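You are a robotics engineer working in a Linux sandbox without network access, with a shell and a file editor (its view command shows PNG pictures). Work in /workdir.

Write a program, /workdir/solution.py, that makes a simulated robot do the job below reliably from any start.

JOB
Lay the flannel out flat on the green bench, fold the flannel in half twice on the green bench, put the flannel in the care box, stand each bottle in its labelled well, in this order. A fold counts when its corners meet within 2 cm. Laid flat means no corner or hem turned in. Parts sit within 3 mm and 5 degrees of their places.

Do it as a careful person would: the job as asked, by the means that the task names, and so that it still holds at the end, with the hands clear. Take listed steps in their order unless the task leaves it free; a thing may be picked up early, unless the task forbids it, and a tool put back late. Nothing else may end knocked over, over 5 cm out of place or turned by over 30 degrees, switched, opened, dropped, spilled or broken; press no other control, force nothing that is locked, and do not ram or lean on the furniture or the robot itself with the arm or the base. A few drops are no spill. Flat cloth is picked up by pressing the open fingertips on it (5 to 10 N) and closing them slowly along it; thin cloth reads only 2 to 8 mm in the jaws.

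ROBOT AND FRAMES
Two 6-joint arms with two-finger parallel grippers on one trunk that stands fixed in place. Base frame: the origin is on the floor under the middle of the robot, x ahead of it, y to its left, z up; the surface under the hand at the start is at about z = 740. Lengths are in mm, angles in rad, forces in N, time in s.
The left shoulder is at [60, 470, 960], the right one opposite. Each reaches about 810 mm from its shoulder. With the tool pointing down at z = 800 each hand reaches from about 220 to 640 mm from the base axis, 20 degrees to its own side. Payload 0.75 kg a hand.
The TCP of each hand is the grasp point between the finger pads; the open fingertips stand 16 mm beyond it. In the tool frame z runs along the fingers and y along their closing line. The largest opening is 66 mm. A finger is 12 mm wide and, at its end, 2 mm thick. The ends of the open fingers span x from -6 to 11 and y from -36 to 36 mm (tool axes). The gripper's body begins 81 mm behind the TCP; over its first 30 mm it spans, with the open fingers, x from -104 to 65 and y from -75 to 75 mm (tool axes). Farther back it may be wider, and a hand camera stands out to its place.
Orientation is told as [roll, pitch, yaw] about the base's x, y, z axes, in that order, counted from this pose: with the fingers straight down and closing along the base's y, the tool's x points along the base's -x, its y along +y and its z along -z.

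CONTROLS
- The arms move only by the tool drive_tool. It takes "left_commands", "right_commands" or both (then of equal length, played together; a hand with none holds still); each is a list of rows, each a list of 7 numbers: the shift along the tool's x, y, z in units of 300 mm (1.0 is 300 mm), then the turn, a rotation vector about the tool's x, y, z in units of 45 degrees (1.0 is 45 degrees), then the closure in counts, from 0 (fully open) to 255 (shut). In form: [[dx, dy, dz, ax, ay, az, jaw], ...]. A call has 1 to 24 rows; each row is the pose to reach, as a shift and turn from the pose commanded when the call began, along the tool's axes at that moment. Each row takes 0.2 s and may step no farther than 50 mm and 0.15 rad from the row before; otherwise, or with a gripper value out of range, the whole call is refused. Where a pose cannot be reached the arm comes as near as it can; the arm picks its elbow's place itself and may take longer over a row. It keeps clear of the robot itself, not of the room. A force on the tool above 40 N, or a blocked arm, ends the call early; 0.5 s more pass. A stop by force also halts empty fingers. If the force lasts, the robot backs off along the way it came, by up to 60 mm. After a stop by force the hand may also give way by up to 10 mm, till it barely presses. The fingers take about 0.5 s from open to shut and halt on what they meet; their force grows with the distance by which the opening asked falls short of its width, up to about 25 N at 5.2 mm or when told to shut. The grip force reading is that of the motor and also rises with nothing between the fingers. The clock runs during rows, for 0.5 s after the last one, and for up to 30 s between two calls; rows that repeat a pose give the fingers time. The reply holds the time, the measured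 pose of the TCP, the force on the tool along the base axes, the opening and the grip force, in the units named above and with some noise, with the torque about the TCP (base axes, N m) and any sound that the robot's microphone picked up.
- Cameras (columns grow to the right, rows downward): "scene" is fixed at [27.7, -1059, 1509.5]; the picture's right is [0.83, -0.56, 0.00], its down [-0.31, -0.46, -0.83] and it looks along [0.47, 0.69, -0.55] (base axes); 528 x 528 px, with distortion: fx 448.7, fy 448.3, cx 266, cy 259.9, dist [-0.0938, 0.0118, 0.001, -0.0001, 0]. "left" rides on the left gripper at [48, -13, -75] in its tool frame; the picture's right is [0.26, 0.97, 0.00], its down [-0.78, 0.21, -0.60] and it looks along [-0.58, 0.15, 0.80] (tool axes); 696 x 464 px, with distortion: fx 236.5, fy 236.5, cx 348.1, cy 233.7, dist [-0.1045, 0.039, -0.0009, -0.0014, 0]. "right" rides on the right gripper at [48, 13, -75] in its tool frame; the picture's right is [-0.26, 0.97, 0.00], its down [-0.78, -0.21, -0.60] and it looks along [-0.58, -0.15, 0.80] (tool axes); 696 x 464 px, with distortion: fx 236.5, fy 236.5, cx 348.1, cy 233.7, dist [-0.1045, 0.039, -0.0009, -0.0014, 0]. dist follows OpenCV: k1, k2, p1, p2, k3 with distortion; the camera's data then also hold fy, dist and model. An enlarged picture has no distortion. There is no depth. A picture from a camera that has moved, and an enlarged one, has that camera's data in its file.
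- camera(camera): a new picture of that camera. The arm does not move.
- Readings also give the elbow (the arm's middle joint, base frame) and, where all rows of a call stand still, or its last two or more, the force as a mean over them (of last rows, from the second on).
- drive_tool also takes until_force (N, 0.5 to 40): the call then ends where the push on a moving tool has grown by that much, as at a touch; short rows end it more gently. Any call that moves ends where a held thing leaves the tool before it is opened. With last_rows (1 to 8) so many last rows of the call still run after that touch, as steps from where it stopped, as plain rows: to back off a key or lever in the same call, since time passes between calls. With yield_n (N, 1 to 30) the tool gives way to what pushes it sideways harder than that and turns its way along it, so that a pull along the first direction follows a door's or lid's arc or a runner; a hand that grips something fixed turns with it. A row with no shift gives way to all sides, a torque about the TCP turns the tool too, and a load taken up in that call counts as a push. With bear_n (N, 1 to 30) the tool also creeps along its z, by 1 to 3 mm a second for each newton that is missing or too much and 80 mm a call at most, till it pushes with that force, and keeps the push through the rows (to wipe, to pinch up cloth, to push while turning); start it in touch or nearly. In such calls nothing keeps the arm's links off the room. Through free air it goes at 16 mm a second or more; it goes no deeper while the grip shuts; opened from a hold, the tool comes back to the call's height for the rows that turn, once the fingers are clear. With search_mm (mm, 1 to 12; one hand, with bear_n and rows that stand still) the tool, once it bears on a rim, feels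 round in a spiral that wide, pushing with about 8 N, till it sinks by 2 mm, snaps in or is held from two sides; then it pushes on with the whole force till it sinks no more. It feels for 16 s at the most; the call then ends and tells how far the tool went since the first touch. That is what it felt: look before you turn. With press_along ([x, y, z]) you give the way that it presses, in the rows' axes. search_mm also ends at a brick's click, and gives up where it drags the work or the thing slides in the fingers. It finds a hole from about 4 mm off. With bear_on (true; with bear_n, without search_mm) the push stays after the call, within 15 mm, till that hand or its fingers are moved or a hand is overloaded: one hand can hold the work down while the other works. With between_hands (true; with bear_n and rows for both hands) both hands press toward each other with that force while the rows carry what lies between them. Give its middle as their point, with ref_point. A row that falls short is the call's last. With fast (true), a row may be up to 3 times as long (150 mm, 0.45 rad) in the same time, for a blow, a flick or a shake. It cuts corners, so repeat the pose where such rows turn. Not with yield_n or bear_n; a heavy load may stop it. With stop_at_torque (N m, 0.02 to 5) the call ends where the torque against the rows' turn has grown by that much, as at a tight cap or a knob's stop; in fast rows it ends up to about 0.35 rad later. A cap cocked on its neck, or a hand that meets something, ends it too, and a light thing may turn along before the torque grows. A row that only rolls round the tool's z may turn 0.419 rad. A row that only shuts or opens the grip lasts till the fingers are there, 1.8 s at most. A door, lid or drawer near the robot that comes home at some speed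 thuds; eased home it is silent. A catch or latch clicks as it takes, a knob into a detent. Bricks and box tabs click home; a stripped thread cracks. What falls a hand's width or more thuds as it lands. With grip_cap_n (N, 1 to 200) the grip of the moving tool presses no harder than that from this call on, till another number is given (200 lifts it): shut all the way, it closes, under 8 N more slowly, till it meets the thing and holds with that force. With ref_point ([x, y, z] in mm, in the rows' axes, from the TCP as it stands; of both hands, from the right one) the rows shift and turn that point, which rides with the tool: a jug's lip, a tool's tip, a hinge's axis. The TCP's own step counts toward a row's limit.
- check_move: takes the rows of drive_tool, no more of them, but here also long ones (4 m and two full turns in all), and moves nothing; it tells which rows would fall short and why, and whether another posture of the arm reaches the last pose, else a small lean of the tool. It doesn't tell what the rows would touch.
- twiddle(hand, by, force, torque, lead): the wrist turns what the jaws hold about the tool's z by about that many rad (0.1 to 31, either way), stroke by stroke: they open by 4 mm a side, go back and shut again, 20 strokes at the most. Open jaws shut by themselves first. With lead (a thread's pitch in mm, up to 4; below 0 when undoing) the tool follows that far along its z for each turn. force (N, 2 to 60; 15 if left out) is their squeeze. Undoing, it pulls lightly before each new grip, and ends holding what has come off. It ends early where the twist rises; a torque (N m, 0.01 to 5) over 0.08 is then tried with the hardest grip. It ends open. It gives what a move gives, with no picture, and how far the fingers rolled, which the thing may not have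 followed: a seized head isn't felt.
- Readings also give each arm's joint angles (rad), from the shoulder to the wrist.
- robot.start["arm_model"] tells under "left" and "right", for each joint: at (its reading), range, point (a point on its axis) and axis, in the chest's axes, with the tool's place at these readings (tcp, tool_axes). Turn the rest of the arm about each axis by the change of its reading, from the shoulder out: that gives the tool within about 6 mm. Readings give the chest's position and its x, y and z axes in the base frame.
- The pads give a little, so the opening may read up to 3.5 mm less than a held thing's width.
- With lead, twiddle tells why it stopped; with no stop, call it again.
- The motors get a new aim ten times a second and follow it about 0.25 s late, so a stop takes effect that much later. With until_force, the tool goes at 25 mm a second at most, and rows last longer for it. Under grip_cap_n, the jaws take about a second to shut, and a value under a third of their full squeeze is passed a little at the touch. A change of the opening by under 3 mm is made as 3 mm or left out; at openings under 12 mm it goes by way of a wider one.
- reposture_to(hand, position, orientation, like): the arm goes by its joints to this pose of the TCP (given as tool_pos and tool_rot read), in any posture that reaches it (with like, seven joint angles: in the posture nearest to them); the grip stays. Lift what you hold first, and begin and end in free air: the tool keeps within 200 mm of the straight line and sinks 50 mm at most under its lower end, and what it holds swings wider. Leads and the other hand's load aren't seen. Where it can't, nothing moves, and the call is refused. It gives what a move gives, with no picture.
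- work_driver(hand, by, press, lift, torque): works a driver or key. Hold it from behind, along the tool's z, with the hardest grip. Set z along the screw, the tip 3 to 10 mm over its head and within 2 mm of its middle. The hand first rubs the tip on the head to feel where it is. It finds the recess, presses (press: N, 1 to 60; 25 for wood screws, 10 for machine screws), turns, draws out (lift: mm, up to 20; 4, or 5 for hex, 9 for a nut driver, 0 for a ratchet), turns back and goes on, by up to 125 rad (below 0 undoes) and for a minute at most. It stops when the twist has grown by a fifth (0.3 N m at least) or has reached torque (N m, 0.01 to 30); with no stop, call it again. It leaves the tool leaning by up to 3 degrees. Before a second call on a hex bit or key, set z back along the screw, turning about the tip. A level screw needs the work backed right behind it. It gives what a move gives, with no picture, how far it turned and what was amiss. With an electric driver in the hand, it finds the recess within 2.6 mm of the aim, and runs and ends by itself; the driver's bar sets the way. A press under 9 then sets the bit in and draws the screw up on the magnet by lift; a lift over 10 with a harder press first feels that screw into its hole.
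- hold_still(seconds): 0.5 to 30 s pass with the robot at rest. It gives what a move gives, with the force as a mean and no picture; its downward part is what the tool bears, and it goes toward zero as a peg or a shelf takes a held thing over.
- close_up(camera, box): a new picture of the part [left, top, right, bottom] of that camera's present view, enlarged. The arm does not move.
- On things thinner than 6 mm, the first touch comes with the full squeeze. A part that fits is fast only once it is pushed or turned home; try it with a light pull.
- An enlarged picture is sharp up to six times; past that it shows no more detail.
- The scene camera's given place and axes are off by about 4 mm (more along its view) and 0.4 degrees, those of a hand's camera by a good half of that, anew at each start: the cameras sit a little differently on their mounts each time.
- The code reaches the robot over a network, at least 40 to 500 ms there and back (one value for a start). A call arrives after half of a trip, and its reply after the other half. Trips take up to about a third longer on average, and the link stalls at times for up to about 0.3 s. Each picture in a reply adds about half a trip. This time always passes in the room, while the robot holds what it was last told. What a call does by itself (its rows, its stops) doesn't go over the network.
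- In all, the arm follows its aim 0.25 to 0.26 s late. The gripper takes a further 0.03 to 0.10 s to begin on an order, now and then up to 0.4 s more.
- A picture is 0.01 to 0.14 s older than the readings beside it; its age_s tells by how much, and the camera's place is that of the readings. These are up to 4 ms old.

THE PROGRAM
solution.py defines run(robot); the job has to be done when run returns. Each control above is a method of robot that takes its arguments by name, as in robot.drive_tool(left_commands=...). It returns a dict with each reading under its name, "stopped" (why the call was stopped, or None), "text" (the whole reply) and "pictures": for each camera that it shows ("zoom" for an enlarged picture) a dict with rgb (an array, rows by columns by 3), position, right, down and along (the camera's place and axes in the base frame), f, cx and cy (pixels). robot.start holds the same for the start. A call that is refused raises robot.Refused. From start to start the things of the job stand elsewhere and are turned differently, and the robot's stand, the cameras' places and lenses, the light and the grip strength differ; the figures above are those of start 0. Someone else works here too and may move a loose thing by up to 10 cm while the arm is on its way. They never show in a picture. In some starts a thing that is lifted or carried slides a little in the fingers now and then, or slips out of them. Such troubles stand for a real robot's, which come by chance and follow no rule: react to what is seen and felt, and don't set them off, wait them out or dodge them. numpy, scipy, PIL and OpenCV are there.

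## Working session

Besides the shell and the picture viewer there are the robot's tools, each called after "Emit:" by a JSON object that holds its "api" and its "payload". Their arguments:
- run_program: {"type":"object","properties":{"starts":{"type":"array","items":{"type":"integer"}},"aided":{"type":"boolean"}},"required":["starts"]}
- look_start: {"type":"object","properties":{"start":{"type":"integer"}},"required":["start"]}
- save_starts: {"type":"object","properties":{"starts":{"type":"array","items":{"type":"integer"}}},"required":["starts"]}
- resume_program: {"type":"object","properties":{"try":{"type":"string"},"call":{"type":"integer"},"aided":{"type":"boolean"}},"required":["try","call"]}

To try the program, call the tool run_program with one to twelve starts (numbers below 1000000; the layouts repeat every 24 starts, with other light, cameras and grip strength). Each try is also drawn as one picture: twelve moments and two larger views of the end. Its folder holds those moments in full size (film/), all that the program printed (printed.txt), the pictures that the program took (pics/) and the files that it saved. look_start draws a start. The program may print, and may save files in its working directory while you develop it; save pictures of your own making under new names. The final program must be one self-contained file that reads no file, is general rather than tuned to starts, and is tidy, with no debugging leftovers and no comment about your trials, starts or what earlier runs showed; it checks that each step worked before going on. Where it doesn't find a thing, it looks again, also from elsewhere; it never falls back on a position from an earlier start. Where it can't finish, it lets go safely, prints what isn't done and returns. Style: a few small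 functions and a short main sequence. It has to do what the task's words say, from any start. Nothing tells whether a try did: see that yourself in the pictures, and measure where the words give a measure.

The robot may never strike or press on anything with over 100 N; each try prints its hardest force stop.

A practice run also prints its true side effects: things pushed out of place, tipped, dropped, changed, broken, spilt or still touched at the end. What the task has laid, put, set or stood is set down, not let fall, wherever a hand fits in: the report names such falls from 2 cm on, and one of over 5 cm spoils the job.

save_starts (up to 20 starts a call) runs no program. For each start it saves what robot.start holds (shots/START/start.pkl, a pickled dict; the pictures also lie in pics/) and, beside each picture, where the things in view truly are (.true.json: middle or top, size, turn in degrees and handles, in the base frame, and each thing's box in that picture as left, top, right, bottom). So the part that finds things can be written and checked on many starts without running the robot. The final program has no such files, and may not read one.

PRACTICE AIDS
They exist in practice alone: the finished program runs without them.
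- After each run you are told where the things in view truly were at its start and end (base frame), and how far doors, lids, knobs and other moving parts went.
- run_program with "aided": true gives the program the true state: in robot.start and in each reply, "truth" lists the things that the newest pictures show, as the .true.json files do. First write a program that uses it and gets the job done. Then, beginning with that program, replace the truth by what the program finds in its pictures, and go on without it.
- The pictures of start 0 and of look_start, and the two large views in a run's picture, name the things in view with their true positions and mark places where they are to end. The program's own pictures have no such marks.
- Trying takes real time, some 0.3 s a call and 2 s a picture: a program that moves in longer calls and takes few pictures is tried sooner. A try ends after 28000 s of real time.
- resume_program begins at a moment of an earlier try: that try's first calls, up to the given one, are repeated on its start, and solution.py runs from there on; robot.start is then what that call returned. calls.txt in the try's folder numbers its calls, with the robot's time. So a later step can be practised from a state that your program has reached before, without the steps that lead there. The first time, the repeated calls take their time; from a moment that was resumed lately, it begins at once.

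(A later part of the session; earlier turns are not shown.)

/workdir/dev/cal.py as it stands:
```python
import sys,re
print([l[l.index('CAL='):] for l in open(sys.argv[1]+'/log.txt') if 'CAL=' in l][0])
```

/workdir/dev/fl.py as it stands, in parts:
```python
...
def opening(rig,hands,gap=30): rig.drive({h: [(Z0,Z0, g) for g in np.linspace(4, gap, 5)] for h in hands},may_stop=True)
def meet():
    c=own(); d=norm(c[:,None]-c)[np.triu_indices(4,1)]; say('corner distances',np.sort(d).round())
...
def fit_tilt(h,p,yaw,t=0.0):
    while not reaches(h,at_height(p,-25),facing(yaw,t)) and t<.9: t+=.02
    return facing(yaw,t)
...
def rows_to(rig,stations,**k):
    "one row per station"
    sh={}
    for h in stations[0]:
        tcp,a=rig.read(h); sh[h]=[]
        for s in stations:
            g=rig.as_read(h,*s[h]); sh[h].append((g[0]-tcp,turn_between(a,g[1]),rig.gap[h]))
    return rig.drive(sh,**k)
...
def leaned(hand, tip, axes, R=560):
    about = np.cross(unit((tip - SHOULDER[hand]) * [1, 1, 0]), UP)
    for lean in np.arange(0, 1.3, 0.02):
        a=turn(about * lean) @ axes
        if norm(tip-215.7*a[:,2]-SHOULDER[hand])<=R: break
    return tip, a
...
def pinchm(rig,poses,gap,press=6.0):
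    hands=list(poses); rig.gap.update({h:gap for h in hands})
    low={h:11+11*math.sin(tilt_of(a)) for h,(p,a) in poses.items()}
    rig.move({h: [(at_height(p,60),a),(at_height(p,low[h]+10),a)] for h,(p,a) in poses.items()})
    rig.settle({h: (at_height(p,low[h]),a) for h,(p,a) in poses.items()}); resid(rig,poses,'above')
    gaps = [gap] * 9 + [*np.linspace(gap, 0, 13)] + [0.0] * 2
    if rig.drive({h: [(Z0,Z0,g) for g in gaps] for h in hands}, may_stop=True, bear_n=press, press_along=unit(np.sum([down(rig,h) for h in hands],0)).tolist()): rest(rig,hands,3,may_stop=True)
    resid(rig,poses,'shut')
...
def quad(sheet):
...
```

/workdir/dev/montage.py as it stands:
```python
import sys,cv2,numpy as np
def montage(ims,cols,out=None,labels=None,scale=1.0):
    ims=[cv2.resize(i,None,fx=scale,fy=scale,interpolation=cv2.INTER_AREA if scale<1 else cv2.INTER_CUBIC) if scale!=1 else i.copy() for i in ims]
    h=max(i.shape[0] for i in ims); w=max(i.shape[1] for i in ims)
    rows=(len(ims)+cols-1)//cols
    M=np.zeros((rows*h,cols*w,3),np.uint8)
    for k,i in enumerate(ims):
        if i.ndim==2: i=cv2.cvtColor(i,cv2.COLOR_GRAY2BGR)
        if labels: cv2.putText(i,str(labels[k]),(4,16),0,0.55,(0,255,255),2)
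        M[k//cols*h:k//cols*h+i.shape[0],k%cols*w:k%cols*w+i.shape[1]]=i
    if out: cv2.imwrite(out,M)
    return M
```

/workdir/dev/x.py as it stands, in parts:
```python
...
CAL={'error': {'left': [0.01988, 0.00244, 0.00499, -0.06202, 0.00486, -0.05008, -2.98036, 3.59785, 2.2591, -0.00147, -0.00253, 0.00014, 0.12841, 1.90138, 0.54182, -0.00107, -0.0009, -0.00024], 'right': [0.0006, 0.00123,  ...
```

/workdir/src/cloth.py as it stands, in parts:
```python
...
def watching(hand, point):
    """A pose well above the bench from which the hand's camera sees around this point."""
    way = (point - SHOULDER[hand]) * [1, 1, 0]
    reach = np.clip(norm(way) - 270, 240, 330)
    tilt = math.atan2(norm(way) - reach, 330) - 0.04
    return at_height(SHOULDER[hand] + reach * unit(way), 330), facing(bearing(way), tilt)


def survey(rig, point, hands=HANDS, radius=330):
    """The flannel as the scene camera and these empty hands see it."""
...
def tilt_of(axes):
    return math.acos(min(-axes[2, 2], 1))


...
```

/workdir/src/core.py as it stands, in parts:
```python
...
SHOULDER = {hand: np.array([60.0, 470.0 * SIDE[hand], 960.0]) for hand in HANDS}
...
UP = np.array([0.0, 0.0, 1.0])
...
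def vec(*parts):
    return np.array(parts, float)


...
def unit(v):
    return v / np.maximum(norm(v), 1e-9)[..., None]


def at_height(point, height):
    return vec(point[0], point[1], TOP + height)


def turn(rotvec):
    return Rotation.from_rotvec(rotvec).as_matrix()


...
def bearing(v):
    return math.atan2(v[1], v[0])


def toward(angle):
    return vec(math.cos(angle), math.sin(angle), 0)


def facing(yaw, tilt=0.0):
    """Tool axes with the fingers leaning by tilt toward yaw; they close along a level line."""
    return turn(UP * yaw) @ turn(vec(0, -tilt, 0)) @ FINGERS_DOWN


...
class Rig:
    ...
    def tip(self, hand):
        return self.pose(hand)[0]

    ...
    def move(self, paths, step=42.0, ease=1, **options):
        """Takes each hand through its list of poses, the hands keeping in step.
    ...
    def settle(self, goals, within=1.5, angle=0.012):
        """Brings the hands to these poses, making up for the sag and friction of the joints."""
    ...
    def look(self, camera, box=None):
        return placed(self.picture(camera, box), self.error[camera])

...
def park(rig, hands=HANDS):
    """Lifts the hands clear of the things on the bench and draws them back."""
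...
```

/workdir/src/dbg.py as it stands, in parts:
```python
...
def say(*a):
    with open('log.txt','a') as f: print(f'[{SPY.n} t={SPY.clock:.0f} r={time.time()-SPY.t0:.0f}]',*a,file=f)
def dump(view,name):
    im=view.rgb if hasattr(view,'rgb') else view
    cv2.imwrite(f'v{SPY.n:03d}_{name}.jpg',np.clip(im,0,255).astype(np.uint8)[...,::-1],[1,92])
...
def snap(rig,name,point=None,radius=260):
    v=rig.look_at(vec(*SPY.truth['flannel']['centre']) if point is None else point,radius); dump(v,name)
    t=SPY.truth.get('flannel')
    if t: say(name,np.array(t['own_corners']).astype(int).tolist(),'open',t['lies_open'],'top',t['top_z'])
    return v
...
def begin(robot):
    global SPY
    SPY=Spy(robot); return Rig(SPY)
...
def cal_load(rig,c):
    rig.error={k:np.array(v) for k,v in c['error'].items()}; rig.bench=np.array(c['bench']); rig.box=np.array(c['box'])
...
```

```bash
cd /workdir; cat src/cloth.py; cat src/dbg.py; cat b.sh x.sh r.sh
```

```text
# ---------------------------------------------------------------- seeing the flannel

class Sheet:
    """The flannel's shape on the bench, as several views show it together."""
    CELL = 1.5

    def __init__(self, rig, views):
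        self.points = grid(rig.bench, BENCH_HALF - 3, self.CELL, 1)
        pictures = [view.from_above(self.points) for view in views]
        green = np.any([is_green(rgb) for rgb in pictures], 0)
        orange = np.any([is_orange(rgb) for rgb in pictures], 0) & ~green
        orange = cv2.morphologyEx(orange.astype(np.uint8), cv2.MORPH_CLOSE, np.ones((3, 3)))
        contours = cv2.findContours(orange, cv2.RETR_EXTERNAL, cv2.CHAIN_APPROX_NONE)[0]
        contour = max(contours, key=cv2.contourArea, default=None)
        if contour is None or cv2.contourArea(contour) * self.CELL ** 2 < 1500:
            raise Trouble("the flannel is not to be seen")
        self.mask = cv2.drawContours(np.zeros_like(orange), [contour], 0, 1, -1) > 0
        self.area = self.mask.sum() * self.CELL ** 2
        self.inside = self.points[self.mask]
        self.middle = self.inside.mean(0)
        cells = contour[:, 0, 1], contour[:, 0, 0]
        self.outline = self.points[cells]
        self.clear = cv2.dilate(green.astype(np.uint8), np.ones((9, 9)))[cells] > 0

    def farthest(self, origin):
        return self.outline[norm((self.outline - origin)[:, :2]).argmax()]

    def angles(self, cells):
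        """The inner angle at each point of the outline, between the points so many cells to either side."""
        before, after = (np.roll(self.outline, k, 0) - self.outline for k in (cells, -cells))
        return np.arctan2(np.cross(after, before)[:, 2], (before * after).sum(1)) % math.tau

    def tips(self):
        """Points that stand out: for each its place, the way out and how much it looks like a corner (0 to 1)."""
        angles = np.array([self.angles(cells) for cells in (10, 20, 32)])
        sharp = angles[1]
        peaks = (sharp < 2.5) & np.all([sharp <= np.roll(sharp, k) for k in range(-14, 15)], 0)
        outward = unit(2 * self.outline - np.roll(self.outline, 20, 0) - np.roll(self.outline, -20, 0))
        square = np.exp(-(((angles - 1.62) / 0.3) ** 2).mean(0))
        return [(self.outline[k], outward[k], square[k] * self.clear[k]) for k in np.flatnonzero(peaks)]

    def same_tip(self, point, outward):
        """The tip that another look showed at about this place."""
        near = self.outline[norm(self.outline - point) < 30]
        if len(near) == 0:
            raise Trouble("the flannel is no longer where it was")
        return near[(near @ outward).argmax()]

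    def grip_near(self, point, yaw, gap, margin):
        """The place nearest to a point at which both open fingertips stand on the cloth."""
        depth = cv2.distanceTransform(self.mask.astype(np.uint8), cv2.DIST_L2, 5) * self.CELL
        places = self.inside[norm(self.inside - point) < 90]
        ends = [a * toward(yaw) + b * toward(yaw + math.pi / 2) for a in (-5, 5) for b in (-gap / 2 - 1, 0, gap / 2 + 1)]
        cells = np.round((places[:, None] + ends - self.points[0, 0])[..., :2] / self.CELL).astype(int)
        cells = np.clip(cells, 0, np.array(depth.shape) - 1)
        short = np.maximum(margin - depth[cells[..., 0], cells[..., 1]], 0).sum(1)
        return places[(norm(places - point) + 4 * short).argmin()]


def watching(hand, point):
    """A pose well above the bench from which the hand's camera sees around this point."""
    way = (point - SHOULDER[hand]) * [1, 1, 0]
    reach = np.clip(norm(way) - 270, 240, 330)
    tilt = math.atan2(norm(way) - reach, 330) - 0.04
    return at_height(SHOULDER[hand] + reach * unit(way), 330), facing(bearing(way), tilt)


def survey(rig, point, hands=HANDS, radius=330):
    """The flannel as the scene camera and these empty hands see it."""
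    rise(rig, hands)
    rig.gap.update({hand: OPEN for hand in hands})
    rig.move({hand: [watching(hand, point)] for hand in hands})
    views = [rig.look(hand) for hand in hands] + [rig.look_at(point, radius)]
    keep('survey', views, rig.bench)
    return Sheet(rig, views)


# ---------------------------------------------------------------- handling the flannel

def rise(rig, hands, height=130):
    low = {hand: rig.pose(hand) for hand in hands if rig.tip(hand)[2] < TOP + height - 20}
    if low:
        rig.move({hand: [(tip + (TOP + height - tip[2]) * unit(UP - 0.5 * axes[:, 2]), axes)]
                  for hand, (tip, axes) in low.items()})


def tilt_of(axes):
    return math.acos(min(-axes[2, 2], 1))


def side_by_side(points):
    """Poses with the fingertips at these points that leave room between the hands, and how poor they are."""
    options = {}
    for hand in HANDS:
        poses = [(spin, reaching(hand, points[hand], SIDE[hand] * spin, tilt))
                 for spin in (0, 0.4, 0.8, 1.2, -0.4) for tilt in (0, 0.45)]
        options[hand] = [(4 * abs(spin) + 20 * tilt_of(pose[1]) + 400 * max(tilt_of(pose[1]) - 0.75, 0)
                          * (points[hand][2] < TOP + 60), balls(hand, *pose), pose) for spin, pose in poses]
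    cost, left, right = min(((a[0] + b[0] + 2 * max(45 - room_between(a[1], b[1]), 0), a[2], b[2])
                             for a in options["left"] for b in options["right"]), key=lambda option: option[0])
    return {"left": left, "right": right}, cost


def pinch(rig, hand, point, axes, gap, press=6.0):
    """Presses the open fingertips on the cloth and closes them slowly along it; tells whether they hold."""
    tip = at_height(point, 0) - 3 * toward(bearing(point - SHOULDER[hand]))  # pressing spreads the arm a little
    rig.gap[hand] = gap
    rig.move({hand: [(tip + 60 * UP, axes), (tip + 20 * UP, axes)]})
    rig.settle({hand: (tip + 15 * UP, axes)})
    gaps = [gap] * 11 + [*np.linspace(gap, 0, 11)] + [0.0] * 2
    if rig.drive({hand: [(np.zeros(3), np.zeros(3), g) for g in gaps]}, may_stop=True,
                 bear_n=press, press_along=(-UP @ rig.read(hand)[1]).tolist()):
        rig.drive({hand: [(np.zeros(3), np.zeros(3), 0.0)] * 3}, may_stop=True)
    state(rig, hand, f'pinch {gap} at {point[:2]} roll {np.degrees(rig.pose(hand)[1][2,1]):.1f} d {np.sort(norm((own()-point)[:,:2]))[:2]}')
    return 0.6 < rig.reading[hand + "_finger_gap"] < 15


def take(rig, hand, point, outward, axes):
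    """Pinches the cloth by one of its tips, after a close look."""
    for gap, margin in ((40, 4), (50, 6), (62, 8)):
        rig.gap[hand] = OPEN
        rig.move({hand: [(at_height(point - 25 * outward, 0) + 120 * unit(UP - axes[:, 2]), axes)]})
        view = rig.look(hand)
        keep('aim', [view], rig.bench)
        sheet = Sheet(rig, [view])
        point = sheet.same_tip(point, outward)
        if pinch(rig, hand, sheet.grip_near(point, bearing(-axes[:, 0]), gap, margin), axes, gap):
            return
        let_go(rig, [hand])
    raise Trouble("the fingers do not get hold of the flannel")


def let_go(rig, hands, gap=30.0):
    rig.drive({hand: [(np.zeros(3), np.zeros(3), g) for g in np.linspace(4, gap, 5)] for hand in hands})
    rise(rig, hands)


def fetch(rig, sheet, end):
    """Lifts the flannel by one tip with the left hand and trails it toward the right arm."""
    point, outward, _ = max(sheet.tips(), key=lambda tip: tip[2] + norm(tip[0] - sheet.middle) / 100)
    take(rig, "left", point, outward, reaching("left", point)[1])
    track = [at_height(sheet.middle, 200), at_height(end + vec(0, 430, 0), 430)]
    rig.move({"left": [reaching("left", point) for point in track]}, 30, ease=5)
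    track = [at_height(end + vec(0, along, 0), height) for along, height in ((370, 360), (190, 180), (0, 12))]
    rig.move({"left": [reaching("left", point) for point in track]}, 32, ease=5)
    let_go(rig, ["left"])


def holding(middle, half):
    return side_by_side({hand: middle + SIDE[hand] * half for hand in HANDS})[0]


def carry(rig, stations, step=30.0):
    rig.move({hand: [poses[hand] for poses in stations] for hand in HANDS}, step, ease=5)


def span(rig):
    return norm(rig.tip("left") - rig.tip("right"))


def lay(rig, end):
    """Lifts the flannel between the hands, pulls it taut and draws it out on the bench till they are at end."""
    ahead, across = vec(1, 0, 0), vec(0, 1, 0)
    middle, half = (rig.tip("left") + rig.tip("right")) / 2, (rig.tip("left") - rig.tip("right")) * [0.5, 0.5, 0]
    start, width = at_height(end - (CLOTH + 40) * ahead, CLOTH + 25), norm(half)
    carry(rig, [holding(at_height(middle, 60), half),
                holding(at_height((middle + start) / 2, 250), width * unit(half + width * across)),
                holding(start, width * across)])
    poses = holding(start, width * across)
    rig.settle(poses, 4, 0.1)
    out = []
    for _ in range(14):
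        before = span(rig)
        rig.move({hand: [(start + SIDE[hand] * (before / 2 + 8) * across, poses[hand][1])] for hand in HANDS})
        out.append((int(span(rig)), round(span(rig) - before), round(rig.reading['left_ft_force'][1]), round(rig.reading['right_ft_force'][1])))
        if span(rig) - before < 7 and len(out) > 1:
            break
    say('stretch', int(2*width), out, 'gaps', rig.reading['left_finger_gap'], rig.reading['right_finger_gap'])
    width = span(rig) / 2 - 3
    rig.settle(holding(start, width * across), 3, 0.1)
    snap(rig, 'hang2', at_height(start, 160), 280)
    carry(rig, [holding(at_height(end - back * ahead, height), width * across)
                for back, height in ((CLOTH - 30, CLOTH - 50), (130, 110), (0, 12))], 26)
    let_go(rig, HANDS)


def choose_pair(sheet):
    """Two tips, most likely neighbouring corners, and the poses in which the hands take them."""
    tips = sheet.tips()
    nearest = min(tip[0][0] for tip in tips)
    options = []
    for left in tips:
        for right in tips:
            apart = norm(left[0] - right[0])
            if apart > 170 and left[0][1] > right[0][1] - 60:
                poses, cost = side_by_side({"left": left[0] - 25 * left[1], "right": right[0] - 25 * right[1]})
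                trailing = min(left[0][0], right[0][0]) < nearest + 25
                score = left[2] + right[2] + trailing - abs(apart - CLOTH) / 60 - cost / 60
                options.append((score, cost, {"left": left, "right": right}, poses))
    return max((option for option in options if option[1] < 70), key=lambda option: option[0], default=None)


# ================= development aids
import pickle, time, traceback
np.set_printoptions(precision=1, suppress=True, linewidth=220)
class Spy:
    def __init__(s, robot):
        s.r=robot; s.start=robot.start; s.Refused=robot.Refused; s.n=0; s.truth={}; s.t0=time.time(); s.clock=0; s.log=[]; s.note(robot.start)
    def note(s, r):
        s.last=r
        s.fresh={}
        for t in r.get('truth') or []:
            s.truth.setdefault(t['name'],{}).update(t)
        if 'clock' in r: s.clock=r['clock']
    def __getattr__(s, name):
        f=getattr(s.r,name)
        def call(**k):
            r=f(**k); s.n+=1; s.note(r)
            if r.get('stopped') and 'until_force' not in k: say('STOP', r['stopped'])
            if name=='drive_tool':
                import re
                t=[l for l in r['text'].split('\n') if not re.match(r'^(clock|left_|right_|chest)',l) and l.strip()]
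                t=' | '.join(t)
                if not r.get('stopped') and re.search('short|near|reach|limit|thud|sound|slid|slip',t): say('TEXT',t[:300])
            return r
        return call
SPY=None
def say(*a):
    with open('log.txt','a') as f: print(f'[{SPY.n} t={SPY.clock:.0f} r={time.time()-SPY.t0:.0f}]',*a,file=f)
def dump(view,name):
    im=view.rgb if hasattr(view,'rgb') else view
    cv2.imwrite(f'v{SPY.n:03d}_{name}.jpg',np.clip(im,0,255).astype(np.uint8)[...,::-1],[1,92])
def keep(name,*things):
    def small(t):
        if isinstance(t,View):
            t=copy.copy(t); t.rgb=np.clip(t.rgb,0,255).astype(np.uint8); return dict(t.__dict__)
        if isinstance(t,(list,tuple)): return [small(u) for u in t]
        return t
    pickle.dump([small(things),copy.deepcopy(SPY.truth)],open(f'k{SPY.n:03d}_{name}.pkl','wb'))
def own(): return np.array(SPY.truth['flannel']['own_corners'])
def snap(rig,name,point=None,radius=260):
    v=rig.look_at(vec(*SPY.truth['flannel']['centre']) if point is None else point,radius); dump(v,name)
    t=SPY.truth.get('flannel')
    if t: say(name,np.array(t['own_corners']).astype(int).tolist(),'open',t['lies_open'],'top',t['top_z'])
    return v
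_fit=fit_borders
def fit_borders(views,*a,**k):
    t=time.time(); v,rest=_fit(views,*a,**k)
    if views[0].camera=='scene': say('fit scene',v[-5:],'rest %.2f'%rest)
    else: say('fit',views[0].camera,np.degrees(v[:6]),v[6:9],np.degrees(v[9:12]),v[12:15],np.degrees(v[15:18]),'rest %.2f'%rest,'%.0fs'%(time.time()-t))
    return v,rest
def begin(robot):
    global SPY
    SPY=Spy(robot); return Rig(SPY)
def cal_text(rig): return 'CAL='+repr(dict(error={k:np.round(v,5).tolist() for k,v in rig.error.items()},bench=np.round(rig.bench,2).tolist(),box=np.round(rig.box,4).tolist()))
def cal_load(rig,c):
    rig.error={k:np.array(v) for k,v in c['error'].items()}; rig.bench=np.array(c['bench']); rig.box=np.array(c['box'])
def state(rig,h,tag):
    r=rig.reading; say(tag,h,'tip',rig.tip(h),'tilt %.0f'%np.degrees(np.arccos(-rig.pose(h)[1][2,2])),'gap',r[h+'_finger_gap'],'F',r[h+'_ft_force'])
def setup(robot):
    rig=begin(robot); park(rig); find_bench(rig)
    for h in HANDS: calibrate(rig,h)
    say(cal_text(rig)); return rig
#!/bin/bash
cd /workdir; cat src/core.py $(for f in "${@:1:$#-1}"; do echo src/$f.py; done) src/dbg.py dev/${@: -1}.py > solution.py; python3 -m py_compile solution.py
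#!/bin/bash
cd /workdir; (cat dev/fl.py dev/$1.py; python3 dev/cal.py runs/${2:-012_start2}) > dev/x.py; ./b.sh cloth x
#!/bin/bash
# show newest run's log and make its montage
cd /workdir; d=$(ls -d runs/* | tail -1); date +%T; echo $d; grep -v -E 'CAL=|fit ' $d/log.txt | cut -c1-${3:-230}; python3 dev/mv.py "$d/v*.jpg" ${1:-4} ${2:-0.7}
```

```bash
cd /workdir; cat dev/fl.py; cat dev/e23.py; cat dev/e14.py
```

```text
def corner_near(sheet, point):
    """corner and the directions of its two hems"""
    near = np.flatnonzero(norm(sheet.outline - point) < 45)
    k = near[sheet.angles(26)[near].argmin()]
    lines = []
    for sign in (1, -1):
        pts = sheet.outline[(k + sign * np.arange(6, 40)) % len(sheet.outline)]
        way = np.linalg.svd(pts - pts.mean(0))[2][0]
        lines.append((pts.mean(0), way * np.sign(way @ (pts[-1] - pts[0]))))
    (p, a), (q, b) = lines
    s = np.linalg.lstsq(np.c_[a, -b], q - p, rcond=None)[0]
    return p + s[0] * a, a, b
def rest(rig, hands, n=2, **k):
    return rig.drive({h: [(np.zeros(3), np.zeros(3), rig.gap[h])] * n for h in hands}, **k)
def take_q(rig, hand, point, along, yaw, gap, inset, side, tilt=0.0, press=6.0):
    axes = facing(yaw, tilt)
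    while not reaches(hand, at_height(point, -25), axes) and tilt < 0.9: tilt += 0.02; axes = facing(yaw, tilt)
    rig.gap[hand] = OPEN
    rig.move({hand: [(at_height(point + 20 * along, 0) + 120 * unit(UP - axes[:, 2]), axes)]})
    view = rig.look(hand); keep('aim', [view], rig.bench)
    c, a, b = corner_near(Sheet(rig, [view]), point)
    if a @ along < b @ along: a, b = b, a
    place = c + a * (side + gap / 2) + b * inset
    say('corner', c, a, b, 'truth', own()[norm(own() - c).argmin()])
    ok = pinch(rig, hand, place, axes, gap, press)
    dump(rig.look(hand), 'pinched')
    return ok, c, place, axes
def aim2(rig, points, yaws, tilt=0.0):
    axes={}
    for h in points:
        t=tilt
        while not reaches(h, at_height(points[h], -25), facing(yaws[h],t)) and t < 0.9: t += 0.02
        axes[h]=t
    t=max(axes.values()); axes={h:facing(yaws[h],t) for h in points}
    rig.gap.update({h:OPEN for h in points})
    rig.move({h: [(at_height(points[h], 0) + 120 * unit(UP - axes[h][:, 2]), axes[h])] for h in points})
    out={}
    for h in points:
        view = rig.look(h); out[h]=corner_near(Sheet(rig, [view]), points[h])
    return out, axes
def pinch2(rig, places, axes, gap, inward, share=0.8, press=6.0):
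    hands=list(places)
    tips={h:at_height(places[h], 0) - 2 * toward(bearing(places[h] - SHOULDER[h])) for h in hands}
    rig.gap.update({h:gap for h in hands})
    rig.move({h: [(tips[h] + 50 * UP, axes[h]), (tips[h] + 18 * UP, axes[h])] for h in hands})
    rig.settle({h: (tips[h] + 13 * UP, axes[h]) for h in hands})
    gaps = [gap] * 11 + [*np.linspace(gap, 0, 11)] + [0.0] * 2
    if rig.drive({h: [(inward[h]*share*(gap-g)/2, np.zeros(3), g) for g in gaps] for h in hands}, may_stop=True,
                 bear_n=press, press_along=(-UP @ rig.read(hands[0])[1]).tolist()):
        rest(rig,hands,3,may_stop=True)
    for h in hands: state(rig, h, f'pinch {gap} at {places[h][:2]}')
X=vec(1,0,0); Y=vec(0,1,0); Z0=np.zeros(3)
def opening(rig,hands,gap=30): rig.drive({h: [(Z0,Z0, g) for g in np.linspace(4, gap, 5)] for h in hands},may_stop=True)
def meet():
    c=own(); d=norm(c[:,None]-c)[np.triu_indices(4,1)]; say('corner distances',np.sort(d).round())
def pinchn(rig,poses,gap,press=6.0):
    hands=list(poses); rig.gap.update({h:gap for h in hands})
    rig.move({h: [(at_height(p,60),a),(at_height(p,22),a)] for h,(p,a) in poses.items()})
    rig.settle({h: (at_height(p,16)-3*toward(bearing(p-SHOULDER[h])),a) for h,(p,a) in poses.items()})
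    gaps = [gap] * 11 + [*np.linspace(gap, 0, 11)] + [0.0] * 2
    if rig.drive({h: [(Z0,Z0,g) for g in gaps] for h in hands}, may_stop=True, bear_n=press, press_along=(-UP @ rig.read(hands[0])[1]).tolist()): rest(rig,hands,3,may_stop=True)
    for h in hands: state(rig,h,f'pinch {gap} at {poses[h][0][:2]}')
def strip(sheet):
    (cx,cy),(w,hh),ang=cv2.minAreaRect(sheet.outline[:,:2].astype(np.float32)); say('rect',round(cx),round(cy),round(w),round(hh),round(ang))
    return vec(cx,cy,TOP),toward(math.radians(ang)+(0 if w>hh else math.pi/2))
def rolled(way,lean):
    "closing along way; the fingers trail against it by lean"
    a=facing(bearing(way)+math.pi/2); return turn(np.cross(UP,way)*lean)@a
def down(rig,h): return (-UP @ rig.read(h)[1]).tolist()
def bear(rig,h,rows,n): return rig.drive({h:rows},may_stop=True,bear_n=n,press_along=down(rig,h))
def fit_tilt(h,p,yaw,t=0.0):
    while not reaches(h,at_height(p,-25),facing(yaw,t)) and t<.9: t+=.02
    return facing(yaw,t)
def spread(rig,hands,gap,n=3,outward=None):
    gaps=[0.0]*6+[*np.linspace(3,gap,10)]+[gap]
    rig.drive({h:[(Z0 if outward is None else outward[h]*g/2,Z0,g) for g in gaps] for h in hands},may_stop=True,bear_n=n,press_along=down(rig,hands[0]))
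def rows_to(rig,stations,**k):
    "one row per station"
    sh={}
    for h in stations[0]:
        tcp,a=rig.read(h); sh[h]=[]
        for s in stations:
            g=rig.as_read(h,*s[h]); sh[h].append((g[0]-tcp,turn_between(a,g[1]),rig.gap[h]))
    return rig.drive(sh,**k)
def dab(rig,h,p,ax,n=4):
    rig.gap[h]=0; rig.move({h:[(at_height(p,32),ax)]}); rig.settle({h:(at_height(p,22)-2*toward(bearing(p-SHOULDER[h])),ax)})
    bear(rig,h,[(Z0,Z0,0)]*12,n); t=rig.tip(h); rig.move({h:[(at_height(t,45),ax)]}); return t
def leaned(hand, tip, axes, R=560):
    about = np.cross(unit((tip - SHOULDER[hand]) * [1, 1, 0]), UP)
    for lean in np.arange(0, 1.3, 0.02):
        a=turn(about * lean) @ axes
        if norm(tip-215.7*a[:,2]-SHOULDER[hand])<=R: break
    return tip, a
def resid(rig,goals,tag): say(tag,[(h[0],(rig.tip(h)-g[0]).round(1).tolist(),round(float(np.degrees(norm(turn_between(g[1],rig.pose(h)[1])))),1),rig.reading[h+'_ft_force'],rig.reading[h+'_finger_gap']) for h,g in goals.items()])
def pinchs(rig,poses,gap,press=6.0):
    hands=list(poses); rig.gap.update({h:gap for h in hands})
    rig.move({h: [(at_height(p,60),a),(at_height(p,22),a)] for h,(p,a) in poses.items()})
    g={h: (at_height(p,16)-2*toward(bearing(p-SHOULDER[h])),a) for h,(p,a) in poses.items()}
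    rig.settle(g); resid(rig,poses,'above')
    for h in hands: bear(rig,h,[(Z0,Z0,gap)]*10,press); resid(rig,poses,'touch '+h)
    gaps = [gap] * 3 + [*np.linspace(gap, 0, 11)] + [0.0] * 2
    if rig.drive({h: [(Z0,Z0,g) for g in gaps] for h in hands}, may_stop=True, bear_n=press, press_along=unit(np.sum([down(rig,h) for h in hands],0)).tolist()): rest(rig,hands,3,may_stop=True)
    resid(rig,poses,'shut')
def pinchm(rig,poses,gap,press=6.0):
    hands=list(poses); rig.gap.update({h:gap for h in hands})
    low={h:11+11*math.sin(tilt_of(a)) for h,(p,a) in poses.items()}
    rig.move({h: [(at_height(p,60),a),(at_height(p,low[h]+10),a)] for h,(p,a) in poses.items()})
    rig.settle({h: (at_height(p,low[h]),a) for h,(p,a) in poses.items()}); resid(rig,poses,'above')
    gaps = [gap] * 9 + [*np.linspace(gap, 0, 13)] + [0.0] * 2
    if rig.drive({h: [(Z0,Z0,g) for g in gaps] for h in hands}, may_stop=True, bear_n=press, press_along=unit(np.sum([down(rig,h) for h in hands],0)).tolist()): rest(rig,hands,3,may_stop=True)
    resid(rig,poses,'shut')
def hem_grip(rig,h,p,inward,gap,outside=4,press=6.0,share=1.0,tilt=0.0,roll=0.0):
    "outer finger on the bench; the inner finger stays put"
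    yaw=bearing(inward)+math.pi/2
    if toward(yaw)@(p-SHOULDER[h])<0: yaw+=math.pi
    ax=turn(np.cross(inward,UP)*roll)@facing(yaw,tilt); c=at_height(p+inward*(gap/2-outside),0); rig.gap[h]=gap
    low=12+11*math.sin(tilt)
    rig.move({h:[(at_height(c,90),ax),(at_height(c,low+10),ax)]}); rig.settle({h:(at_height(c,low),ax)}); resid(rig,{h:(c,ax)},'above')
    gaps=[gap]*8+[*np.linspace(gap,0,14)]+[0.0]*2
    if bear(rig,h,[(inward*share*(gap-g)/2,Z0,g) for g in gaps],press): rest(rig,[h],3,may_stop=True)
    resid(rig,{h:(c,ax)},'shut'); return ax
def quad(sheet):
    "corners near-right, far-right, far-left, near-left"
    corners=np.c_[cv2.boxPoints(cv2.minAreaRect(sheet.outline[:,:2].astype(np.float32))),[TOP]*4].astype(float)
    mid=corners.mean(0); corners=np.array(sorted(corners,key=lambda c:bearing(c-mid)))
    for window in (25,12,8):
        lines=[]
        for a,b in zip(corners,np.roll(corners,-1,0)):
            way=unit(b-a); s=(sheet.outline-a)@way/norm(b-a); off=(sheet.outline-a)@np.cross(UP,way)
            pts=sheet.outline[(s>.08)&(s<.92)&(np.abs(off)<window),:2]
            if len(pts)<10: pts=np.array([a,b])[:,:2]
            lines.append(cv2.fitLine(pts.astype(np.float32),cv2.DIST_HUBER,0,.01,.01).ravel())
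        corners=np.array([at_height(p[2:]+p[:2]*np.linalg.solve(np.c_[p[:2],-q[:2]],q[2:]-p[2:])[0],0) for p,q in zip(lines[-1:]+lines,lines)])
    return corners
def fold1(rig,c,y0,gap=44,inset=14,taut=3):
    mids={'left':(c[2]+c[3])/2,'right':(c[0]+c[1])/2}
    across=unit((mids['left']-mids['right'])*[1,1,0])
    places={h:mids[h]-SIDE[h]*across*inset for h in HANDS}
    axes={h:facing(bearing(-SIDE[h]*across),0.35) for h in HANDS}
    rig.move({h:[(at_height(places[h],130)+SIDE[h]*50*Y,axes[h])] for h in HANDS})
    pinchm(rig,{h:(places[h],axes[h]) for h in HANDS},gap); snap(rig,'held1',None,200)
    half=(norm(places['left']-places['right'])+taut)/2; mid=(rig.tip('left')+rig.tip('right'))/2
    def at(x,z,lean=0,y=y0,way=Y): return {h:leaned(h,at_height(vec(x,y,0)+SIDE[h]*half*way,z),turn(-Y*lean)@facing(bearing(-SIDE[h]*way),.35)) for h in HANDS}
    L=159-gap/2; lean=.3
    carry(rig,[at(mid[0],40,0,mid[1],across),at(mid[0],L+50,0,mid[1],across),at(540,L+45,lean)],22); rig.settle(at(540,L+20,lean),2,.1); snap(rig,'hang1',vec(540,y0,820),200)
    rows_to(rig,[at(470,L+6,lean),at(385,L-45,lean),at(370,L-60,lean),at(370,L-60,lean)],fast=True)
    carry(rig,[at(322,14,0)],18)
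    opening(rig,HANDS); rise(rig,HANDS)
def sideways(way,lean,hand):
    "closing in the upright plane through way; fingers lean toward way"
    yaw=bearing(way)+math.pi/2
    if toward(yaw)[0]<0: yaw+=math.pi
    return turn(np.cross(way,UP)*lean)@facing(yaw)
def run(robot):
    rig=begin(robot); cal_load(rig,CAL); h='left'
    c=quad(survey(rig,vec(390,150,740))); lo,hi=(c[0]+c[1])/2,(c[2]+c[3])/2; way=unit(hi-lo); say('ends',lo,hi)
    rig.move({'right':[watching('right',vec(390,50,740))]})
    ax=hem_grip(rig,h,lo,way,40,outside=8,tilt=.15,roll=.11,share=1.2); snap(rig,'held',lo,110); dump(rig.look(h),'cam')
    start=rig.tip(h); pull=lo[1]+105; about=np.cross(way,UP)
    def at(d,z,lean): return leaned(h,at_height(start+way*(d-pull),z),turn(-about*lean)@ax)
    rig.move({h:[at(pull-10,22,0),at(0,25,0)]},22,ease=5); snap(rig,'pulled',None,200)
    rig.move({h:[at(40,80,0),at(120,130,.3)]},22,ease=5); snap(rig,'mid',None,170)
    D=norm(hi-lo)-32-32
    rig.move({h:[at(190,105,.6),at(D,55,1.05)]},22,ease=5); rig.settle({h:at(D,34,1.05)},2,.1); snap(rig,'end',None,130); meet(); state(rig,h,'end')
    opening(rig,[h],30); snap(rig,'open',None,130); meet()
    rig.move({h:[at(D+60,45,1.05),at(D+100,110,.5)]},15); park(rig); snap(rig,'fold2',None,130); meet()
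def run(robot):
    rig=begin(robot); cal_load(rig,CAL)
    sheet=survey(rig,vec(390,65,740)); snap(rig,'s0',None,200)
    p,long=strip(sheet); long*=np.sign(long[1]); ahead=np.cross(long,UP); yaw=bearing(ahead)
    near=sheet.outline[np.abs((sheet.outline-p)@long)<25]; lo,hi=((near-p)@ahead).min(),((near-p)@ahead).max(); say('lo hi',lo,hi)
    poses={'right':(p+(lo+12)*ahead,facing(yaw,.7)),'left':(p+(hi-16)*ahead,facing(yaw,0))}
    rig.move({h:[(at_height(poses[h][0],130)+SIDE[h]*(30*X+60*Y),poses[h][1])] for h in HANDS})
    pinchm(rig,poses,64); snap(rig,'held',None,160)
    mid=(rig.tip('left')+rig.tip('right'))/2; width=norm(poses['left'][0]-poses['right'][0])/2+1.5
    def at(p,z,t,lean=0):
        R=turn(UP*(yaw+t*(math.pi/2-yaw))); tilt={'left':-.4*t,'right':.7-.3*t}
        return {h:leaned(h,at_height(p+SIDE[h]*R@X*width,z),turn(-Y*lean)@R@facing(0,tilt[h])) for h in HANDS}
    L=134; y1=0; end=vec(550,y1,0)
    carry(rig,[at(mid,40,0),at(mid,L+50,0)],22); snap(rig,'up',at_height(mid,90),160)
    carry(rig,[at(mid+(end-mid)*t,L+50,t,.3*t) for t in (.33,.66,1)],22); rig.settle(at(end,L+22,1,.3),2,.1); snap(rig,'up2',vec(540,y1,830),160)
    rows_to(rig,[at(vec(x,y1,0),z,1,l) for x,z,l in ((480,L+8,.3),(395,L-45,.25),(380,L-60,.2),(380,L-60,.2))],fast=True); snap(rig,'half',None,160)
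    carry(rig,[at(vec(325,y1,0),18,1,0)],18); snap(rig,'down',None,160)
    opening(rig,HANDS); rise(rig,HANDS); park(rig); snap(rig,'fold2',None,130); meet()
```

View /workdir/start0/pics/000_scene.png

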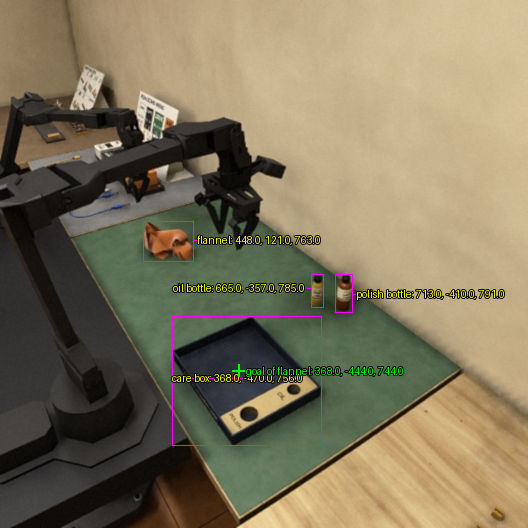

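```bash
cd /workdir; cat dev/mv.py; ls runs/029_start2 runs/019_start2 runs/025_start2; cat runs/029_start2/log.txt | cut -c1-250; python3 dev/mv.py "runs/029_start2/v*.jpg" 4 0.7; cat shots/0/pics/000_scene.true.json 2>/dev/null | head -120 || ls shots/0
```

```text
import sys,glob,cv2,os
sys.path.insert(0,'/workdir/dev')
from montage import montage
pat=sys.argv[1]; cols=int(sys.argv[2]) if len(sys.argv)>2 else 4; sc=float(sys.argv[3]) if len(sys.argv)>3 else .75
f=sorted(glob.glob(pat))
if len(sys.argv)>4: f=eval('f['+sys.argv[4]+']')
ims=[cv2.imread(x) for x in f]
ims=[cv2.resize(i,None,fx=528/max(i.shape[:2]),fy=528/max(i.shape[:2]),interpolation=cv2.INTER_AREA) for i in ims]
montage(ims,cols,'/workdir/dev/m0.png',[(x.split('/')[-2].split('start')[-1]+' ' if '*' in pat.split('/')[1] else '')+os.path.basename(x)[:-4] for x in f],sc); print(len(f))
runs/019_start2:
calls.txt
film
film.png
k050_survey.pkl
log.txt
pics
printed.txt
solution.py
v002_s0.jpg
v012_dab.jpg
v021_dab.jpg
v030_dab.jpg
v046_fold1.jpg
v059_held.jpg
v061_up.jpg
v068_up2.jpg
v071_down.jpg
v075_fold2.jpg

runs/025_start2:
calls.txt
film
film.png
k005_survey.pkl
log.txt
pics
printed.txt
solution.py
v010_held.jpg
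v011_cam.jpg
v013_up.jpg
v015_mid.jpg
v019_end.jpg
v021_open.jpg
v024_fold2.jpg

runs/029_start2:
calls.txt
film
film.png
k005_survey.pkl
log.txt
pics
printed.txt
solution.py
v010_held.jpg
v012_pulled.jpg
v014_mid.jpg
v021_end.jpg
v023_open.jpg
v026_fold2.jpg
[5 t=440 r=6] ends [384.6  -5.4 740. ] [375.5 311.3 740. ]
[8 t=447 r=11] above [('l', [0.2, 0.4, 12.8], 0.1, [0.8, -0.8, 3.3], 62.1)]
[9 t=453 r=30] shut [('l', [-0.4, 4.5, 3.8], 2.0, [6.8, -12.9, 9.8], 4.2)]
[10 t=453 r=32] held [[438, 296, 741], [445, 284, 754], [440, 4, 757], [446, 7, 741]] open 0.43 top 773.0
[12 t=456 r=46] pulled [[432, 223, 741], [439, 211, 756], [444, -70, 770], [455, -66, 742]] open 0.43 top 783.0
[14 t=460 r=63] mid [[432, 222, 741], [439, 210, 756], [442, 41, 873], [445, 37, 840]] open 0.29 top 888.0
[21 t=469 r=95] end [[433, 222, 741], [443, 210, 750], [441, 178, 763], [434, 169, 745]] open 0.23 top 804.0
[21 t=469 r=95] corner distances [18. 21. 35. 42. 50. 53.]
[21 t=469 r=95] end left tip [380.4 171.9 773.5] tilt 55 gap 3.9 F [6.9, -2.5, -8.0]
[23 t=471 r=102] open [[432, 222, 741], [443, 211, 749], [434, 176, 749], [434, 169, 746]] open 0.23 top 794.0
[23 t=471 r=102] corner distances [ 8. 17. 36. 43. 47. 53.]
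[26 t=477 r=112] fold2 [[432, 222, 741], [444, 210, 748], [433, 177, 753], [435, 169, 748]] open 0.23 top 786.0
[26 t=477 r=112] corner distances [10. 18. 35. 42. 47. 54.]
6
{"time_s": 0.0, "things": [{"name": "flannel", "centre": [448.0, 121.0, 763.0], "corners": [[379.0, 126.0, 771.0], [465.0, 24.0, 741.0], [507.0, 115.0, 744.0], [423.0, 225.0, 741.0]], "top_z": 820.0, "own_corners": [[504.0, 111.0, 741.0], [465.0, 24.0, 741.0], [409.0, 71.0, 741.0], [458.0, 191.0, 766.0]], "lies_open": 0.17, "box": [143, 221, 193, 261]}, {"name": "green bench", "top": [498.0, -180.0, 740.0], "size": [1080.0, 580.0], "yaw": -90.0}, {"name": "care box", "top": [368.0, -444.0, 744.0], "size": [208.0, 206.0], "yaw": -90.0}, {"name": "polish bottle", "centre": [713.0, -410.0, 791.0], "size": [36.0, 36.0, 102.0], "yaw": 87.0, "tilt": 0, "foot_top_z": [740.0, 842.0], "box": [335, 274, 352, 312]}, {"name": "oil bottle", "centre": [665.0, -357.0, 785.0], "size": [28.0, 28.0, 90.0], "yaw": 58.0, "tilt": 0, "foot_top_z": [740.0, 830.0], "box": [311, 274, 323, 307]}, {"name": "care box", "centre": [368.0, -470.0, 756.0], "size": [270.0, 216.0, 32.0], "yaw": -90.0, "tilt": 0, "foot_top_z": [740.0, 772.0], "box": [172, 316, 321, 445]}]}
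```

View /workdir/dev/m0.png

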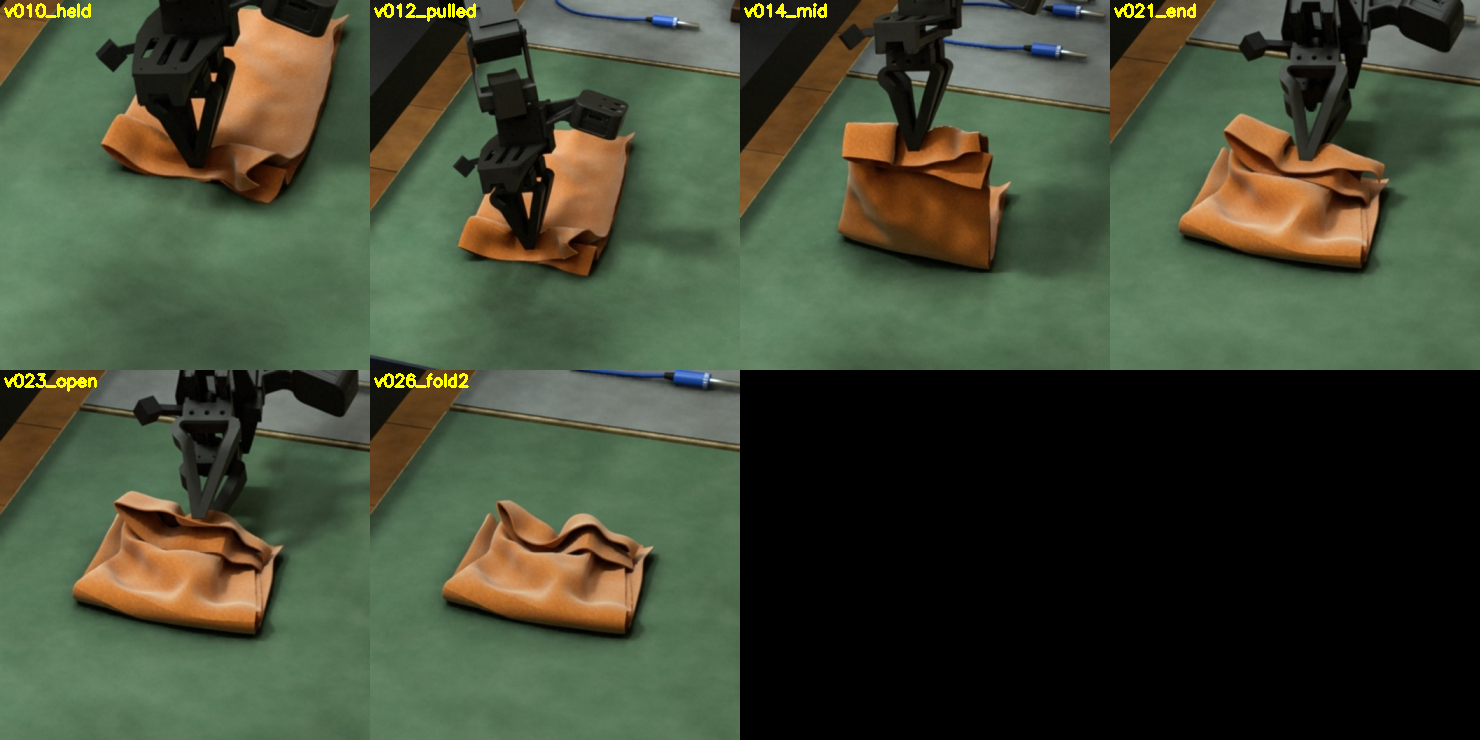

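```bash
cd /workdir; cat > dev/e24.py <<'EOF'
def run(robot):
    rig=begin(robot); cal_load(rig,CAL); h='right'
    c=quad(survey(rig,vec(390,60,740))); lo,hi=(c[0]+c[1])/2,(c[2]+c[3])/2; way=unit(hi-lo); say('ends',lo,hi,c[:,:2].tolist()); meet()
    rig.move({'left':[watching('left',vec(390,50,740))]})
    ahead=np.cross(way,UP); p=(lo+hi)/2+8*ahead
    ax=fit_tilt(h,p,bearing(ahead)); t0=tilt_of(ax); say('tilt',t0)
    rig.move({h:[(at_height(p,130),ax)]})
    pinchm(rig,{h:(p-3*toward(bearing(p-SHOULDER[h])),ax)},66); snap(rig,'held',None,170)
    s=rig.tip(h); L=124
    def at(p,z,lean=0,t=0): return leaned(h,at_height(p,z),turn(X*lean)@facing(0,t))
    rig.move({h:[(at_height(s,40),ax),(at_height(s,L+45),ax)]},22,ease=5); snap(rig,'up',at_height(s,90),160); dump(rig.look('left'),'side')
    a=vec(400,60,0)
    rig.move({h:[at(a,L+45,.35)]},22,ease=5); rig.settle({h:at(a,L+22,.35)},2,.1); snap(rig,'up2',at_height(a,90),160); dump(rig.look('left'),'side')
    rows_to(rig,[{h:at(a-d*Y,z,l)} for d,z,l in ((60,L+8,.45),(145,L-40,.6),(160,L-55,.65),(160,L-55,.65))],fast=True); snap(rig,'half',None,160)
    rig.move({h:[at(a-205*Y,24,.95)]},18,ease=5); snap(rig,'down',None,140); meet()
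    opening(rig,[h],30)
    rig.move({h:[at(a-255*Y,40,.95),at(a-270*Y,130,.5)]},15); park(rig); snap(rig,'fold2',None,130); meet()
EOF
./x.sh e24
```

```text
(no output)
```

Emit:
{"api": "resume_program", "payload": {"try": "019_start2", "call": 269, "aided": true}}

```text
start 2: the program ran to its end; ended at 488 s after 31 calls; force stops 0; side effects: none; picture: runs/033_start2/film.png
truly, at the start (base frame, mm): flannel middle [394.0, 102.0, 763.0], its own corners [[455.0, 103.0, 741.0], [478.0, 40.0, 763.0], [357.0, 38.0, 741.0], [364.0, 232.0, 741.0]], 24% lying open; green bench top [498.0, -130.0, 740.0], turned -90.0 degrees; care box top [368.0, -394.0, 744.0], turned -90.0 degrees; polish bottle middle [616.0, -368.0, 791.0], turned 53.0 degrees; oil bottle middle [696.0, -484.0, 785.0], turned -8.0 degrees; care box middle [368.0, -420.0, 756.0], turned -90.0 degrees
truly, at the end (base frame, mm): flannel middle [381.0, -65.0, 751.0], its own corners [[313.0, 65.0, 741.0], [410.0, 10.0, 751.0], [482.0, -34.0, 748.0], [390.0, -72.0, 741.0]], 35% lying open; green bench top [498.0, -130.0, 740.0], turned -90.0 degrees; care box top [364.0, -426.0, 744.0], turned -92.0 degrees; polish bottle middle [616.0, -368.0, 791.0], turned 53.0 degrees; oil bottle middle [696.0, -484.0, 785.0], turned -8.0 degrees; blue plug middle [416.0, 540.0, 747.0], turned -90.0 degrees; blue lead middle [299.0, 600.0, 743.0]; care box middle [363.0, -452.0, 756.0], turned -92.0 degrees; blue plug middle [416.0, 660.0, 747.0], turned -90.0 degrees; white plug middle [410.0, 709.0, 746.0], turned -90.0 degrees
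```

```bash
cd /workdir; ./r.sh 4 0.7
```

```text
13:23:20
runs/033_start2
[5 t=445 r=6] ends [378.5 -98.1 740. ] [386.6 214.5 740. ] [[304.7388610839844, -96.30677795410156], [452.19244384765625, -99.89818572998047], [460.60675048828125, 216.98361206054688], [312.53851318359375, 212.06280517578125]]
[5 t=445 r=6] corner distances [  2.  11. 309. 311. 316. 318.]
[6 t=447 r=7] tilt 0.6800000000000004
[13 t=457 r=15] above [('r', [-1.4, -1.2, 15.9], 0.5, [-3.2, -8.5, -0.7], 66.0)]
[14 t=463 r=31] shut [('r', [4.5, 8.3, 9.9], 2.2, [-0.7, 0.5, 9.6], 8.7)]
[15 t=463 r=32] held [[456, 214, 741], [454, 204, 748], [455, -66, 742], [455, -66, 741]] open 0.44 top 771.0
[17 t=467 r=42] up [[430, 204, 741], [457, 111, 744], [468, 45, 751], [432, -62, 741]] open 0.32 top 883.0
[22 t=473 r=59] up2 [[311, 123, 741], [387, 101, 741], [456, 77, 757], [398, -23, 741]] open 0.18 top 903.0
[25 t=476 r=67] half [[307, 87, 741], [406, 37, 751], [479, -12, 748], [396, -51, 741]] open 0.32 top 816.0
[27 t=479 r=75] down [[313, 65, 741], [410, 10, 751], [482, -35, 748], [390, -72, 741]] open 0.33 top 789.0
[27 t=479 r=75] corner distances [ 85.  85.  99. 112. 157. 196.]
[31 t=487 r=89] fold2 [[313, 65, 741], [410, 10, 751], [482, -34, 748], [390, -72, 741]] open 0.35 top 774.0
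[31 t=487 r=89] corner distances [ 84.  85. 100. 112. 157. 196.]
8
```

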